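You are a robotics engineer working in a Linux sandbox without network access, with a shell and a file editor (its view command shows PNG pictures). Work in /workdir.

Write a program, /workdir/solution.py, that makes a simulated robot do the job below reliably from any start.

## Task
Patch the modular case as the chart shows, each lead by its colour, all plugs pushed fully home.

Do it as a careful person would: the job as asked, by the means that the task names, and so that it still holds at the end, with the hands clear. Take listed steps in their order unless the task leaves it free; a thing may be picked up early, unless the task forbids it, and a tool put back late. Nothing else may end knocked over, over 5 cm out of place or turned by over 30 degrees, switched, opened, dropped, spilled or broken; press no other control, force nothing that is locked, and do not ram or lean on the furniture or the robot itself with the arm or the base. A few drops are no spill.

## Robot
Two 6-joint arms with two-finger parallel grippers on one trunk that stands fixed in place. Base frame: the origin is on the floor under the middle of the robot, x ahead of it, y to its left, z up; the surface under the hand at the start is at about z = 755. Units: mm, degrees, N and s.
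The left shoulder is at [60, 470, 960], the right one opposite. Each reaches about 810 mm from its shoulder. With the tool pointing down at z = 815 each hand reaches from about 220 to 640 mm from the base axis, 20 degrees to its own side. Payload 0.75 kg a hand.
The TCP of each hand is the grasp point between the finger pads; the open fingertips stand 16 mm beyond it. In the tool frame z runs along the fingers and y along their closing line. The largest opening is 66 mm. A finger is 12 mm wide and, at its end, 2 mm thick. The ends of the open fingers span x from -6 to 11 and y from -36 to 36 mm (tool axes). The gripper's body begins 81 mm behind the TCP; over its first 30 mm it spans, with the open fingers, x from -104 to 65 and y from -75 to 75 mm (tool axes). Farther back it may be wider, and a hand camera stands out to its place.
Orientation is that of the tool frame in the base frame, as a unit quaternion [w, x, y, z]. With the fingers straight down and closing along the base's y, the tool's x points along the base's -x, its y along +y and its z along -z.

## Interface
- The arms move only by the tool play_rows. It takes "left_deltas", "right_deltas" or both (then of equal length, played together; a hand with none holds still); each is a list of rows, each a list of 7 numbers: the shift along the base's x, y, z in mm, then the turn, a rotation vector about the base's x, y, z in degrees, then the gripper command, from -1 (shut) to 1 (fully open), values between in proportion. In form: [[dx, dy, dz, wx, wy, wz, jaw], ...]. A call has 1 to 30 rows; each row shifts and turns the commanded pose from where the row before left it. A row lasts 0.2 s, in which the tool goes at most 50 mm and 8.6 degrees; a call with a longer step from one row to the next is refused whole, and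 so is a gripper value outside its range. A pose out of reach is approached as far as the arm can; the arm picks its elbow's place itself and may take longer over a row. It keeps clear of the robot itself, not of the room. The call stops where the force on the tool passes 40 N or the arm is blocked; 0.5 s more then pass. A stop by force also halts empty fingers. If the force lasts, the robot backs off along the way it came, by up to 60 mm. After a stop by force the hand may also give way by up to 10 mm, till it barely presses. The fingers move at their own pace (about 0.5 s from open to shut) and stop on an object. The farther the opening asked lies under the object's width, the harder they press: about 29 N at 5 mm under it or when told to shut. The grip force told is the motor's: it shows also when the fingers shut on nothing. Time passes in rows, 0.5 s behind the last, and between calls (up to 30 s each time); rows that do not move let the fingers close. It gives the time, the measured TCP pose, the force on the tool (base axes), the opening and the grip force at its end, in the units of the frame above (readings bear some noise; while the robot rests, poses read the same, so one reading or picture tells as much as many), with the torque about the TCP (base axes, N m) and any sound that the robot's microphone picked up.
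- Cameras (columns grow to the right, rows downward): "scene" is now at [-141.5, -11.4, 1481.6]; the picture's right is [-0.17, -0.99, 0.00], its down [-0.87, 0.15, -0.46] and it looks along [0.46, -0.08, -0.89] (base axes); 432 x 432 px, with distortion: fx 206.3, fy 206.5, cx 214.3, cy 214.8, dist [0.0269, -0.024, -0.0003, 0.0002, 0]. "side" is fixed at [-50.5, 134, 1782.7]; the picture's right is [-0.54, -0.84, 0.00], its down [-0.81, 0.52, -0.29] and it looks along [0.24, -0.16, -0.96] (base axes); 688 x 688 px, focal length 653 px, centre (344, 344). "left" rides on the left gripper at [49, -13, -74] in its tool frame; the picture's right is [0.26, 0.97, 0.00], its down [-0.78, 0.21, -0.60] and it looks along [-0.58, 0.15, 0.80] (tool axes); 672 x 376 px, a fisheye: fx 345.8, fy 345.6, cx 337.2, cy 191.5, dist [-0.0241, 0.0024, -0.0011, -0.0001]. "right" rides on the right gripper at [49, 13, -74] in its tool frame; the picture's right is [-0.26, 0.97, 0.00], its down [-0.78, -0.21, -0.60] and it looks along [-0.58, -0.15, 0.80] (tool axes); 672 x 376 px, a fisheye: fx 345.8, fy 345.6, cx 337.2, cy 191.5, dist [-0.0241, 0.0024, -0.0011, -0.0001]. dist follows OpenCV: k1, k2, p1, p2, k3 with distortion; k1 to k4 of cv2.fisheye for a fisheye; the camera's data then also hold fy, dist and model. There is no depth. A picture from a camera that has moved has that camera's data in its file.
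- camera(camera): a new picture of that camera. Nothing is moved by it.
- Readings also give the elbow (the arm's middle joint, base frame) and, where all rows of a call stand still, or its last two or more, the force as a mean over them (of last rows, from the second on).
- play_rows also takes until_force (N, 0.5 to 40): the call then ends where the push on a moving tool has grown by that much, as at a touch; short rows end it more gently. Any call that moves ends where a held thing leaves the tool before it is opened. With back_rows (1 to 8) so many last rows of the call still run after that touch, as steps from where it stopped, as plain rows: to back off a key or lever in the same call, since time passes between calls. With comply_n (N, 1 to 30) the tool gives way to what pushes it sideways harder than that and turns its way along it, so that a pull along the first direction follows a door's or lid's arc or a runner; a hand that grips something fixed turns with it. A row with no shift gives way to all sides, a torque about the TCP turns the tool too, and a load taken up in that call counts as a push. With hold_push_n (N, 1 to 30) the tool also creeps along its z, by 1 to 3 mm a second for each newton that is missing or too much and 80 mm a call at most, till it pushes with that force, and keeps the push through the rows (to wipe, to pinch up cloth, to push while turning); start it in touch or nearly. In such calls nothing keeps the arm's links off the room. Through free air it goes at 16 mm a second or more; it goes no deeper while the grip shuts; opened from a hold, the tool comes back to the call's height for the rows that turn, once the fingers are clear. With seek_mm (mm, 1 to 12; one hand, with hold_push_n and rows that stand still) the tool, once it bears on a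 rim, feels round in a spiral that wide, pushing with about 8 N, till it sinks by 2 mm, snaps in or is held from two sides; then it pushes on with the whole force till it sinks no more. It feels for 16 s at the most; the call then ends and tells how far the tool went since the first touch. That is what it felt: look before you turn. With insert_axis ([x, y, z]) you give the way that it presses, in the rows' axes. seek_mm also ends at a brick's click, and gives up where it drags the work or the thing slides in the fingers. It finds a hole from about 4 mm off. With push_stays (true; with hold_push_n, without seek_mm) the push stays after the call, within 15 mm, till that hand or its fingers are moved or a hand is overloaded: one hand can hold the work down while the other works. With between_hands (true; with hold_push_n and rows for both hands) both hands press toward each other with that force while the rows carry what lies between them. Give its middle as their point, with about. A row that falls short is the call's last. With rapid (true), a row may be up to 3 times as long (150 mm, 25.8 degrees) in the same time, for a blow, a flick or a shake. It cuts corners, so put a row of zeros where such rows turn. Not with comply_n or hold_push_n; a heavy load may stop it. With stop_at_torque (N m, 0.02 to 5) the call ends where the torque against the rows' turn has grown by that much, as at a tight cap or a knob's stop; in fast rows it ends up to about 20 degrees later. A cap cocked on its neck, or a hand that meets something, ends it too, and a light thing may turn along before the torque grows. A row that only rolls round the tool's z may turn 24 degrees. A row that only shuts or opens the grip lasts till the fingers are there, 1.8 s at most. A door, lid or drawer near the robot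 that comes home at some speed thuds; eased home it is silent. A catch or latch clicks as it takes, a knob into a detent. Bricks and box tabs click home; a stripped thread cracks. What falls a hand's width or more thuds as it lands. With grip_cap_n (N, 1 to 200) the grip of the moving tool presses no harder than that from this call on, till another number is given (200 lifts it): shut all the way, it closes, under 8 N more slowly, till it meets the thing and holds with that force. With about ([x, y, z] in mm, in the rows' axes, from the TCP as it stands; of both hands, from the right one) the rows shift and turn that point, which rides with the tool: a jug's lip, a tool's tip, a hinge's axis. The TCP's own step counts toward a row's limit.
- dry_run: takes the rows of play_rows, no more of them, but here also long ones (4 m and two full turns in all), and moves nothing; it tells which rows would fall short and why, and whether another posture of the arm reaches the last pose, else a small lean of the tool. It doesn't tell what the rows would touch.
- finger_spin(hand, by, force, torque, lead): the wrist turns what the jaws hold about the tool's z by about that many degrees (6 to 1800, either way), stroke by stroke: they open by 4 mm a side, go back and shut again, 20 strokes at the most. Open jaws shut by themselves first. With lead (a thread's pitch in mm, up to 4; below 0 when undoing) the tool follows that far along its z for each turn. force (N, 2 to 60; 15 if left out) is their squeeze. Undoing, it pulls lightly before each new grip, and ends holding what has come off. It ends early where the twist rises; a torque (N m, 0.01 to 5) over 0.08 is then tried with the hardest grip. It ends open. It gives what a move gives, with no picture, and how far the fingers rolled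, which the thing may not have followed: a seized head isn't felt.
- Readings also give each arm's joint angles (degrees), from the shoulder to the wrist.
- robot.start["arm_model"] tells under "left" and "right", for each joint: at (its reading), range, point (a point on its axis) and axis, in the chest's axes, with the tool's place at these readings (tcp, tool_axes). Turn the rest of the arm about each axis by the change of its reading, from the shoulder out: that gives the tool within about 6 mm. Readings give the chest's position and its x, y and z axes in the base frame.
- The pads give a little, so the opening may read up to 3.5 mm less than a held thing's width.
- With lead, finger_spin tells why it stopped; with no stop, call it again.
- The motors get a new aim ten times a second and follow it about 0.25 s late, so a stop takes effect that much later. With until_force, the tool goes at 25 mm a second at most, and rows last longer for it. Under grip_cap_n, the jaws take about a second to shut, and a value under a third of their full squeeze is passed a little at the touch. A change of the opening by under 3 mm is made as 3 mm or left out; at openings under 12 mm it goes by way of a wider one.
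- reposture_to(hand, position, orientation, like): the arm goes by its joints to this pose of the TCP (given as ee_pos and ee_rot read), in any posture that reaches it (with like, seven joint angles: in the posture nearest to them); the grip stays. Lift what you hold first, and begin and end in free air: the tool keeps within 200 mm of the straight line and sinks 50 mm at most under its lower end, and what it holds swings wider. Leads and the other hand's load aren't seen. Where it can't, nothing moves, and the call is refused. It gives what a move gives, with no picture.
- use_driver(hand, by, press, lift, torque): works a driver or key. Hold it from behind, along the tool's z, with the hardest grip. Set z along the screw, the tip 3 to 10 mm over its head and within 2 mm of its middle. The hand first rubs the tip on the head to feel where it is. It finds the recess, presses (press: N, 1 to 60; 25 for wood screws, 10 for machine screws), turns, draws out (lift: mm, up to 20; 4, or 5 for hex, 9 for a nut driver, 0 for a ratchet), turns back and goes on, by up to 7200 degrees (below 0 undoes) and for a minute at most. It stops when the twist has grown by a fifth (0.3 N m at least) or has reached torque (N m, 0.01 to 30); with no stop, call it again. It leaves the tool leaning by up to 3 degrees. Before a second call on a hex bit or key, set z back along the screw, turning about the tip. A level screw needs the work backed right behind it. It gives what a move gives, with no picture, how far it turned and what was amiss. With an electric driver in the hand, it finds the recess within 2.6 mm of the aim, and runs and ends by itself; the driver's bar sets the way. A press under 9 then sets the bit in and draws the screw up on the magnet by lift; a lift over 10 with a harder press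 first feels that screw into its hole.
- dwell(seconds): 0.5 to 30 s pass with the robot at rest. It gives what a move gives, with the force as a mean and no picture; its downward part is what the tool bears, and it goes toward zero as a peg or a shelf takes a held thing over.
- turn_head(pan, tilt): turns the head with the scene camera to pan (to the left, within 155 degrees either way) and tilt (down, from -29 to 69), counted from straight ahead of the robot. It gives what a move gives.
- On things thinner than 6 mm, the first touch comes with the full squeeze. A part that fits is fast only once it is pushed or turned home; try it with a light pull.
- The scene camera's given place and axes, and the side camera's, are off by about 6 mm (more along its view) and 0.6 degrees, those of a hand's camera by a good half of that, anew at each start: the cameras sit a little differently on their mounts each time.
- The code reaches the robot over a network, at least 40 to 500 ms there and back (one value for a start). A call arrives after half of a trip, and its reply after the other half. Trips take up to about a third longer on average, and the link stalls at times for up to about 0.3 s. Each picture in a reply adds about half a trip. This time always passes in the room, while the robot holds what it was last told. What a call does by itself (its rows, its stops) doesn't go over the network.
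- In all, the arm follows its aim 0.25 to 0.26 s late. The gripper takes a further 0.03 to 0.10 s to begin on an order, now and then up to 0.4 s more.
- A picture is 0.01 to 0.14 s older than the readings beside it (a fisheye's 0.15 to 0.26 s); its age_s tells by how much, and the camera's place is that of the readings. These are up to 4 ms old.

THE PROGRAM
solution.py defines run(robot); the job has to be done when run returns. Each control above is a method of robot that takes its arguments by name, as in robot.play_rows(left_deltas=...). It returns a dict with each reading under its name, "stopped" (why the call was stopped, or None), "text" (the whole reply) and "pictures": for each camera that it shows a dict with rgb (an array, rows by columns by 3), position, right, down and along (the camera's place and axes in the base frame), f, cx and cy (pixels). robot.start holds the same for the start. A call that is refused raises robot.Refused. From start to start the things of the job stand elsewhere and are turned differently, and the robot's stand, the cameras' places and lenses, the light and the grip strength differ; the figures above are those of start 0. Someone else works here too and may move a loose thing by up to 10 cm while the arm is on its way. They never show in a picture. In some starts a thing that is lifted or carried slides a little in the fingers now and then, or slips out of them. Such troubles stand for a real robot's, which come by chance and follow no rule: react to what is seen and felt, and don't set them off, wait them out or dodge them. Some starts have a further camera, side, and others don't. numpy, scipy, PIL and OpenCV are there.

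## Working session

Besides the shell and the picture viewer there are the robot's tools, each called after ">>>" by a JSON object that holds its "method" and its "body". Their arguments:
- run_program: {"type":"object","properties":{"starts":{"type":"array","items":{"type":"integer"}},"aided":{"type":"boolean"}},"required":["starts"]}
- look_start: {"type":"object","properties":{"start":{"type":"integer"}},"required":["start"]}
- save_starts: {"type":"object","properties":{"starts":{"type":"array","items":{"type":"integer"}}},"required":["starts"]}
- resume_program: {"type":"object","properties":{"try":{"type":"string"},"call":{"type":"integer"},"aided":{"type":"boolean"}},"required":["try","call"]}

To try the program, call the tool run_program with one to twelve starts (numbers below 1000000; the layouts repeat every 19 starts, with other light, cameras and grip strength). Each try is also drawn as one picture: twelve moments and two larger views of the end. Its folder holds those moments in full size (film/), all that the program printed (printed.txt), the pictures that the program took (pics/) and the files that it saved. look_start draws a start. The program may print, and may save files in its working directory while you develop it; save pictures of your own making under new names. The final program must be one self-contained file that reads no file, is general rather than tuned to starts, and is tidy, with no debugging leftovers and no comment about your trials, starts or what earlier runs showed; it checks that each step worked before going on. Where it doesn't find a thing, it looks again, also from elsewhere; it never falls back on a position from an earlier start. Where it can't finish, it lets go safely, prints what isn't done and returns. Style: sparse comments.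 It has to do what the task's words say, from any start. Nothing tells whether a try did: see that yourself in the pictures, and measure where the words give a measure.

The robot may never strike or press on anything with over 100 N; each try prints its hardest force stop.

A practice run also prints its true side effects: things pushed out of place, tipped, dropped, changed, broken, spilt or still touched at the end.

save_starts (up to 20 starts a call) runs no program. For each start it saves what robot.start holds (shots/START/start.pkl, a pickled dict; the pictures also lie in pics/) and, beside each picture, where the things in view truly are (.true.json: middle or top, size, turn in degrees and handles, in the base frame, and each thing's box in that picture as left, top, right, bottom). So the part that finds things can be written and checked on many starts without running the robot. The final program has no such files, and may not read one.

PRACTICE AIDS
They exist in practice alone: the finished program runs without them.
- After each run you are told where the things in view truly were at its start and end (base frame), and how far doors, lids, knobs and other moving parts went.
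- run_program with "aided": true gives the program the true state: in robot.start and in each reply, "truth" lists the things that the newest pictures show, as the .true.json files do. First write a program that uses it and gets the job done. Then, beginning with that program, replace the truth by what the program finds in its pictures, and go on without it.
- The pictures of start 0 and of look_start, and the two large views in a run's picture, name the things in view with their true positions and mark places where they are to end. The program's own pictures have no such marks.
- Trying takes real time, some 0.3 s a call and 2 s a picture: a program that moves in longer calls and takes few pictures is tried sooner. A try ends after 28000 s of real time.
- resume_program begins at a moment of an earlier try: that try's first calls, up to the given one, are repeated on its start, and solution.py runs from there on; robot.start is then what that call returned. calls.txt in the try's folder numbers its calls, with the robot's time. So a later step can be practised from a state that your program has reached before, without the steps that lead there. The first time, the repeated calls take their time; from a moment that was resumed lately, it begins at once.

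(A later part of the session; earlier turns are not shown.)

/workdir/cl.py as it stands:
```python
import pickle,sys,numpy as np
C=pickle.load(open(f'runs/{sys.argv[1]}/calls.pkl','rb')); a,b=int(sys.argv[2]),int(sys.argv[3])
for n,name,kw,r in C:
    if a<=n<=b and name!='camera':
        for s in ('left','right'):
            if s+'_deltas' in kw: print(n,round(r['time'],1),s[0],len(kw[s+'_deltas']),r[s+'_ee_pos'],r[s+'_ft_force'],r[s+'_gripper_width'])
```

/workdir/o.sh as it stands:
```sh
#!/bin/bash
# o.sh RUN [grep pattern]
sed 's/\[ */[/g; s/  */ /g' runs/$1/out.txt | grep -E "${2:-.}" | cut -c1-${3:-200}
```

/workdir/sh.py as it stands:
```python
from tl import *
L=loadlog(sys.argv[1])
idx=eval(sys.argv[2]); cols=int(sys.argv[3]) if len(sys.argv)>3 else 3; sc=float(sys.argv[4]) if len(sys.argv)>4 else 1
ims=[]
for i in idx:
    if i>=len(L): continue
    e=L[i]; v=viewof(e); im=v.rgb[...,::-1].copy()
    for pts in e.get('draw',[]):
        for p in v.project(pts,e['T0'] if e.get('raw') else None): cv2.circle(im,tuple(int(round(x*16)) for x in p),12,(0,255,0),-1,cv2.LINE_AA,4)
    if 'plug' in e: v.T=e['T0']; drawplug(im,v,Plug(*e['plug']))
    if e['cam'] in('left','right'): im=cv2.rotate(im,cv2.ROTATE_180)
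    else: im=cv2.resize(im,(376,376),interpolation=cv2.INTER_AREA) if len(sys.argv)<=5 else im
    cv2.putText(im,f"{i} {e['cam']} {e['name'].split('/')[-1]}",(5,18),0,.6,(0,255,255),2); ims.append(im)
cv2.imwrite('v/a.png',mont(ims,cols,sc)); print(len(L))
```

```bash
cd /workdir && ./o.sh 027_start29 . 220
```

```text
#167 t=227 p0 case [-1.5 -0.6 -0.8 0.1 -0.3 0. ]
#174 t=238 p1 panel 15 [0.1 -0.3 0.1]
#174 t=238 p1 standing [0.64 c=[459.5 82.2 819.6] ax=[-0.03, 0.04, -1.0]] | T z=812 err=[1.2 2.6 -2.4] tilt 3.0/0 dir 3.0 [-0.9 1.5 -31.6]
left -50
gripped [0. 0. 0. 0. 0. 0.] [-8.1 6.6 3.8] [0.17, 0.12, -0.06] 12.5 [([376.0, 50.0, 613.0], 14), ([459.0, 80.0, 812.0], 1)] heard: snap
pull 6 tw 10 [-0.5 -0.7 0.6 0.2 -0.1 9.8] [-9.2 7.8 -14.2] [-0.19, -0.01, 0.06] 12.5 [([376.0, 50.0, 613.0], 14), ([459.0, 80.0, 812.0], 1)] heard: snap
pull 6 tw -10 [0.3 0.1 2.1 -0.4 -0.2 -10.1] [-13.9 8.8 -7.6] [-0.1, -0.23, 0.06] 12.5 [([377.0, 48.0, 612.0], 14), ([459.0, 80.0, 814.0], 0)] heard: snap
pull 6 tw 0 [0. -0.7 2.3 0.1 -0.2 -0.1] [8.7 -6.5 -9.6] [0.27, 0.43, -0.07] 12.5 [([377.0, 49.0, 612.0], 14), ([459.0, 80.0, 814.0], 1)] heard: snap
pull 10 tw 10 [-0.2 -1.1 2.5 0.2 -0.3 9.9] [-3.1 2.9 -18.2] [-0.22, 0.02, 0.04] 12.5 [([377.0, 49.0, 612.0], 14), ([459.0, 80.0, 815.0], 1)] heard: snap
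pull 10 tw -10 [0.9 -0.3 5.6 -0.5 -0.1 -10. ] [-17.2 13.8 -9.4] [0.01, -0.27, 0.04] 12.5 [([377.0, 48.0, 612.0], 14), ([459.0, 80.0, 818.0], 1)] heard: snap
pull 10 tw 0 [0.7 -1. 5.8 -0.1 -0.1 -0.1] [9.9 -7.9 -11.7] [0.2, 0.43, -0.03] 12.5 [([377.0, 48.0, 612.0], 14), ([459.0, 80.0, 818.0], 1)] heard: snap
pull 14 tw 10 [0.1 -1.3 6.1 0.3 -0.5 10.3] [1.6 0.2 -20. ] [-0.35, -0.03, 0.0] 12.5 [([377.0, 48.0, 612.0], 14), ([459.0, 80.0, 818.0], 1)] heard: snap
pull 14 tw -10 [2. -0. 11.6 -0.6 -0.1 -9.8] [-16. 12.8 -12.4] [0.04, -0.16, 0.07] 12.5 [([376.0, 45.0, 613.0], 14), ([460.0, 80.0, 823.0], 1)] heard: snap
pull 14 tw 0 [2. -1.1 11.9 -0.1 -0.1 -0.2] [13.3 -10.6 -13.6] [0.35, 0.56, -0.06] 12.5 [([375.0, 46.0, 614.0], 14), ([460.0, 80.0, 824.0], 2)] heard: snap
pull 18 tw 10 [3.7 -1.3 12.8 -0. -0.8 10.3] [7.6 -5.6 -23.1] [-0.15, 0.15, 0.05] 12.5 [([372.0, 47.0, 616.0], 13), ([462.0, 80.0, 825.0], 1)] heard: snap
pull 18 tw -10 [5.4 -1.2 18.3 -0.9 -0.5 -9.5] [-9. 9. -15.8] [0.13, -0.14, 0.07] 12.5 [([372.0, 46.0, 618.0], 13), ([463.0, 79.0, 830.0], 2)] heard: snap
ok
```

```bash
cd /workdir && python3 sh.py 027_start29 "[2,7,10,13]" 2 0.9
```

```text
14
```

View /workdir/v/a.png

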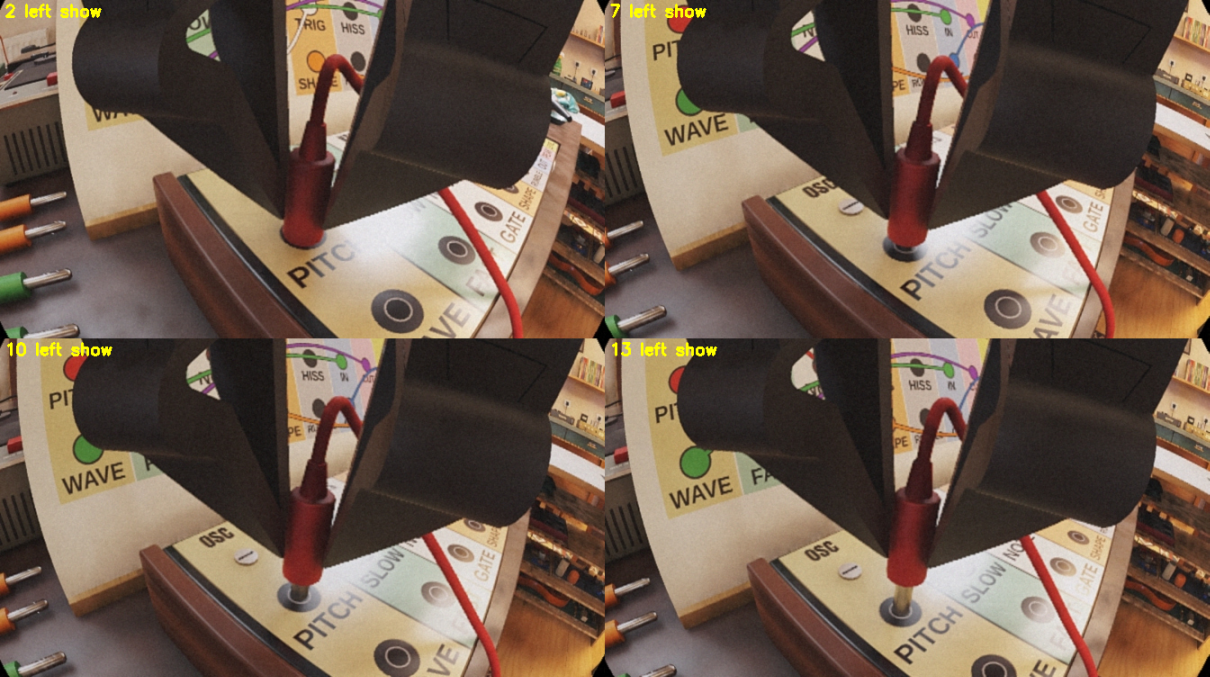

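```bash
cd /workdir && ./o.sh 026_start29 "^#(18[7-9]|19[0-9]|2[0-2][0-9]) |>>#22" 190 | cut -c1-170; python3 cl.py 026_start29 214 224;  ./o.sh 026_start1016 "^#(42[3-9]|4[3-7][0-9]) " 150 | head -12
```

```text
#192 t=260 p39 case [-4.3 5.1 -0.5 -0.2 -0.3 -1.7]
#195 t=263 p40 held l 0.62 n1 slant 17.3 c=[0.5 -0. 12.9] tip=[13.9 -0. 55.9] (own 0.62 alone 0.62 17.3 0.0) w=12.5 | T z=901 err=[2.4 2.5 -1.8] tilt 0.7/1 dir 1.1
#200 t=275 p41 hanging [0.62 c=[98.2 16.9 897.1] ax=[0.12, 0.08, -0.99]] | T z=888 err=[-5.6 -6.3 -0.8] tilt 8.4/10 [-47.8 22.4 -9.4]
#202 t=278 p42 hanging [0.62 c=[139.3 12.2 896.8] ax=[0.28, 0.09, -0.96]] | T z=888 err=[33. -2.9 -0.7] tilt 16.9/10 [-6.8 17.7 -9.7]
#204 t=281 p43 hanging [0.61 c=[143.1 12.2 898.1] ax=[0.29, 0.1, -0.95]] | T z=888 err=[19. 0.2 0.6] tilt 17.8/13 [-3. 17.7 -8.4]
#206 t=283 p44 hanging [0.65 c=[123.1 23.2 896.6] ax=[0.22, 0.11, -0.97]] | T z=888 err=[-13.7 5.2 -1.1] tilt 14.1/16 [-22.9 28.7 -9.9]
#208 t=286 p45 hanging [0.63 c=[124.3 20.2 895.2] ax=[0.22, 0.1, -0.97]] | T z=888 err=[1.6 1.2 -2.5] tilt 14.1/14 [-21.7 25.7 -11.3]
#210 t=290 p46 hanging [0.63 c=[125.3 26.6 891.7] ax=[0.22, 0.08, -0.97]] | T z=888 err=[2.6 7.4 -6. ] tilt 13.6/14 [-20.7 32.1 -14.8]
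#210 t=290 p46 way (array([4.3, -18.3, -45.6]), -1)
#213 t=296 p47 near [0.42 c=[124.9 18.3 895.1] ax=[0.13, 0.09, -0.99]] | T z=888 err=[1.3 -0.7 -2.8] tilt 9.4/14
#216 t=299 p48 near [0.68 c=[124. 18.5 895.4] ax=[0.22, 0.09, -0.97]] | T z=888 err=[1.2 -0.6 -2.3] tilt 13.6/14
#221 t=305 p49 there [0.63 c=[123.1 18.5 895.6] ax=[0.23, 0.09, -0.97]] | T z=888 err=[0.4 -0.6 -2.1] tilt 14.2/14 [4.3 -11.5 14. ] [0. 0.6 -1.9]
 >>#223 ['stopped in row 14 (right hand): the force on the tool passed its limit at 40 N (the readings are from after the stop); the commanded pose is now the measured on
#223 t=310 p49 state red ['l', 'r'] []
 >>#224 ['stopped in row 4 (left hand): the held thing left the tool; the commanded pose is now the measured one']
#224 t=312 p49 state red ['l', 'r'] []
#229 t=319 p50 case [-1.6 -0.6 1. 0.1 -0.2 -0.1]
214 297.9 r 5 [85.3, -4.7, 907.4] [-4.7, 14.9, -2.4] 66.0
217 300.9 r 3 [93.2, 10.8, 907.6] [2.6, -14.2, 1.4] 66.0
218 302.6 r 5 [116.6, 21.4, 904.6] [0.8, -14.8, 0.3] 66.0
219 303.5 r 1 [117.8, 20.8, 905.4] [2.8, -14.3, 1.1] 66.0
222 306.9 r 3 [117.9, 20.8, 905.4] [0.7, -9.5, 1.0] 12.5
223 310.3 l 14 [138.3, 75.1, 1009.0] [0.1, -2.9, -1.6] 12.5
223 310.3 r 14 [143.0, -87.8, 924.7] [0.1, -5.1, -3.7] 12.5
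224 312.3 l 4 [143.6, 93.1, 957.9] [-0.3, 1.8, -0.8] 0.0
224 312.3 r 4 [148.8, -93.0, 958.6] [0.3, 0.6, 0.0] 12.5
#423 t=541 p86 state green ['l'] []
#429 t=548 p87 case [0.8 -7.7 -1.3 -0. -0.3 -0.6]
#432 t=551 p88 held l 0.67 n1 slant 24.1 c=[0.9 0.3 12.5] tip=[19.3 -0. 53.6] (own 0.67 alone 0.67 24.1 0.0) w=12.5 | T z=913 err=[5.5 -3.4 -0.7] tilt
#437 t=562 p89 hanging [0.28 c=[190.8 -0.9 872.5] ax=[-0.35, 0.73, -0.58]] | T z=941 err=[-91.7 -54.6 -74.4] tilt 54.3/26 dir 43.7 [65.3 2.1 -39.4]
#439 t=564 p90 hanging [0.27 c=[189.5 -3.1 873.5] ax=[-0.34, 0.74, -0.58]] | T z=941 err=[-92.9 -56.7 -73.2] tilt 54.7/26 dir 43.9 [64.1 -0.1 -38.3]
#441 t=566 p91 hanging [0.28 c=[189.4 -4. 873.7] ax=[-0.32, 0.73, -0.61]] | T z=941 err=[-92.8 -57.7 -73.4] tilt 52.8/26 dir 41.7 [63.9 -1. -38.2]
#443 t=568 p92 hanging [0.00 c=[0. 0. 0.] ax=[-0.0, -0.0, -1.0]] | T z=941 err=[-279. -61. -951.] tilt 0.0/26 dir 24.8 [-125.5 3. -911.9]
#445 t=570 p93 hanging [0.28 c=[189.7 -3.1 873.2] ax=[-0.33, 0.73, -0.6]] | T z=941 err=[-92.7 -56.8 -73.8] tilt 53.2/26 dir 42.5 [64.2 -0.1 -38.7]
#447 t=572 p94 hanging [0.27 c=[188.6 -5. 874.2] ax=[-0.31, 0.74, -0.59]] | T z=941 err=[-93.5 -58.6 -72.7] tilt 53.6/26 dir 42.1 [63.2 -2. -37.7]
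#449 t=574 p95 hanging [0.28 c=[189.6 -4. 873.4] ax=[-0.32, 0.73, -0.6]] | T z=941 err=[-92.7 -57.7 -73.6] tilt 53.0/26 dir 42.0 [64.1 -1. -38.5]
#451 t=576 p96 hanging [0.32 c=[54.3 51.8 979.1] ax=[-0.1, 0.01, -0.99]] | T z=1145 err=[-57.7 2.9 -175.8] tilt 5.8/1 dir 4.7 [-71.2 54.7 67.2]
#453 t=578 p97 hanging [0.28 c=[189.5 -3.2 874.1] ax=[-0.33, 0.74, -0.58]] | T z=941 err=[-92.8 -56.8 -72.7] tilt 54.6/26 dir 43.6 [64.1 -0.2 -37.8]
```

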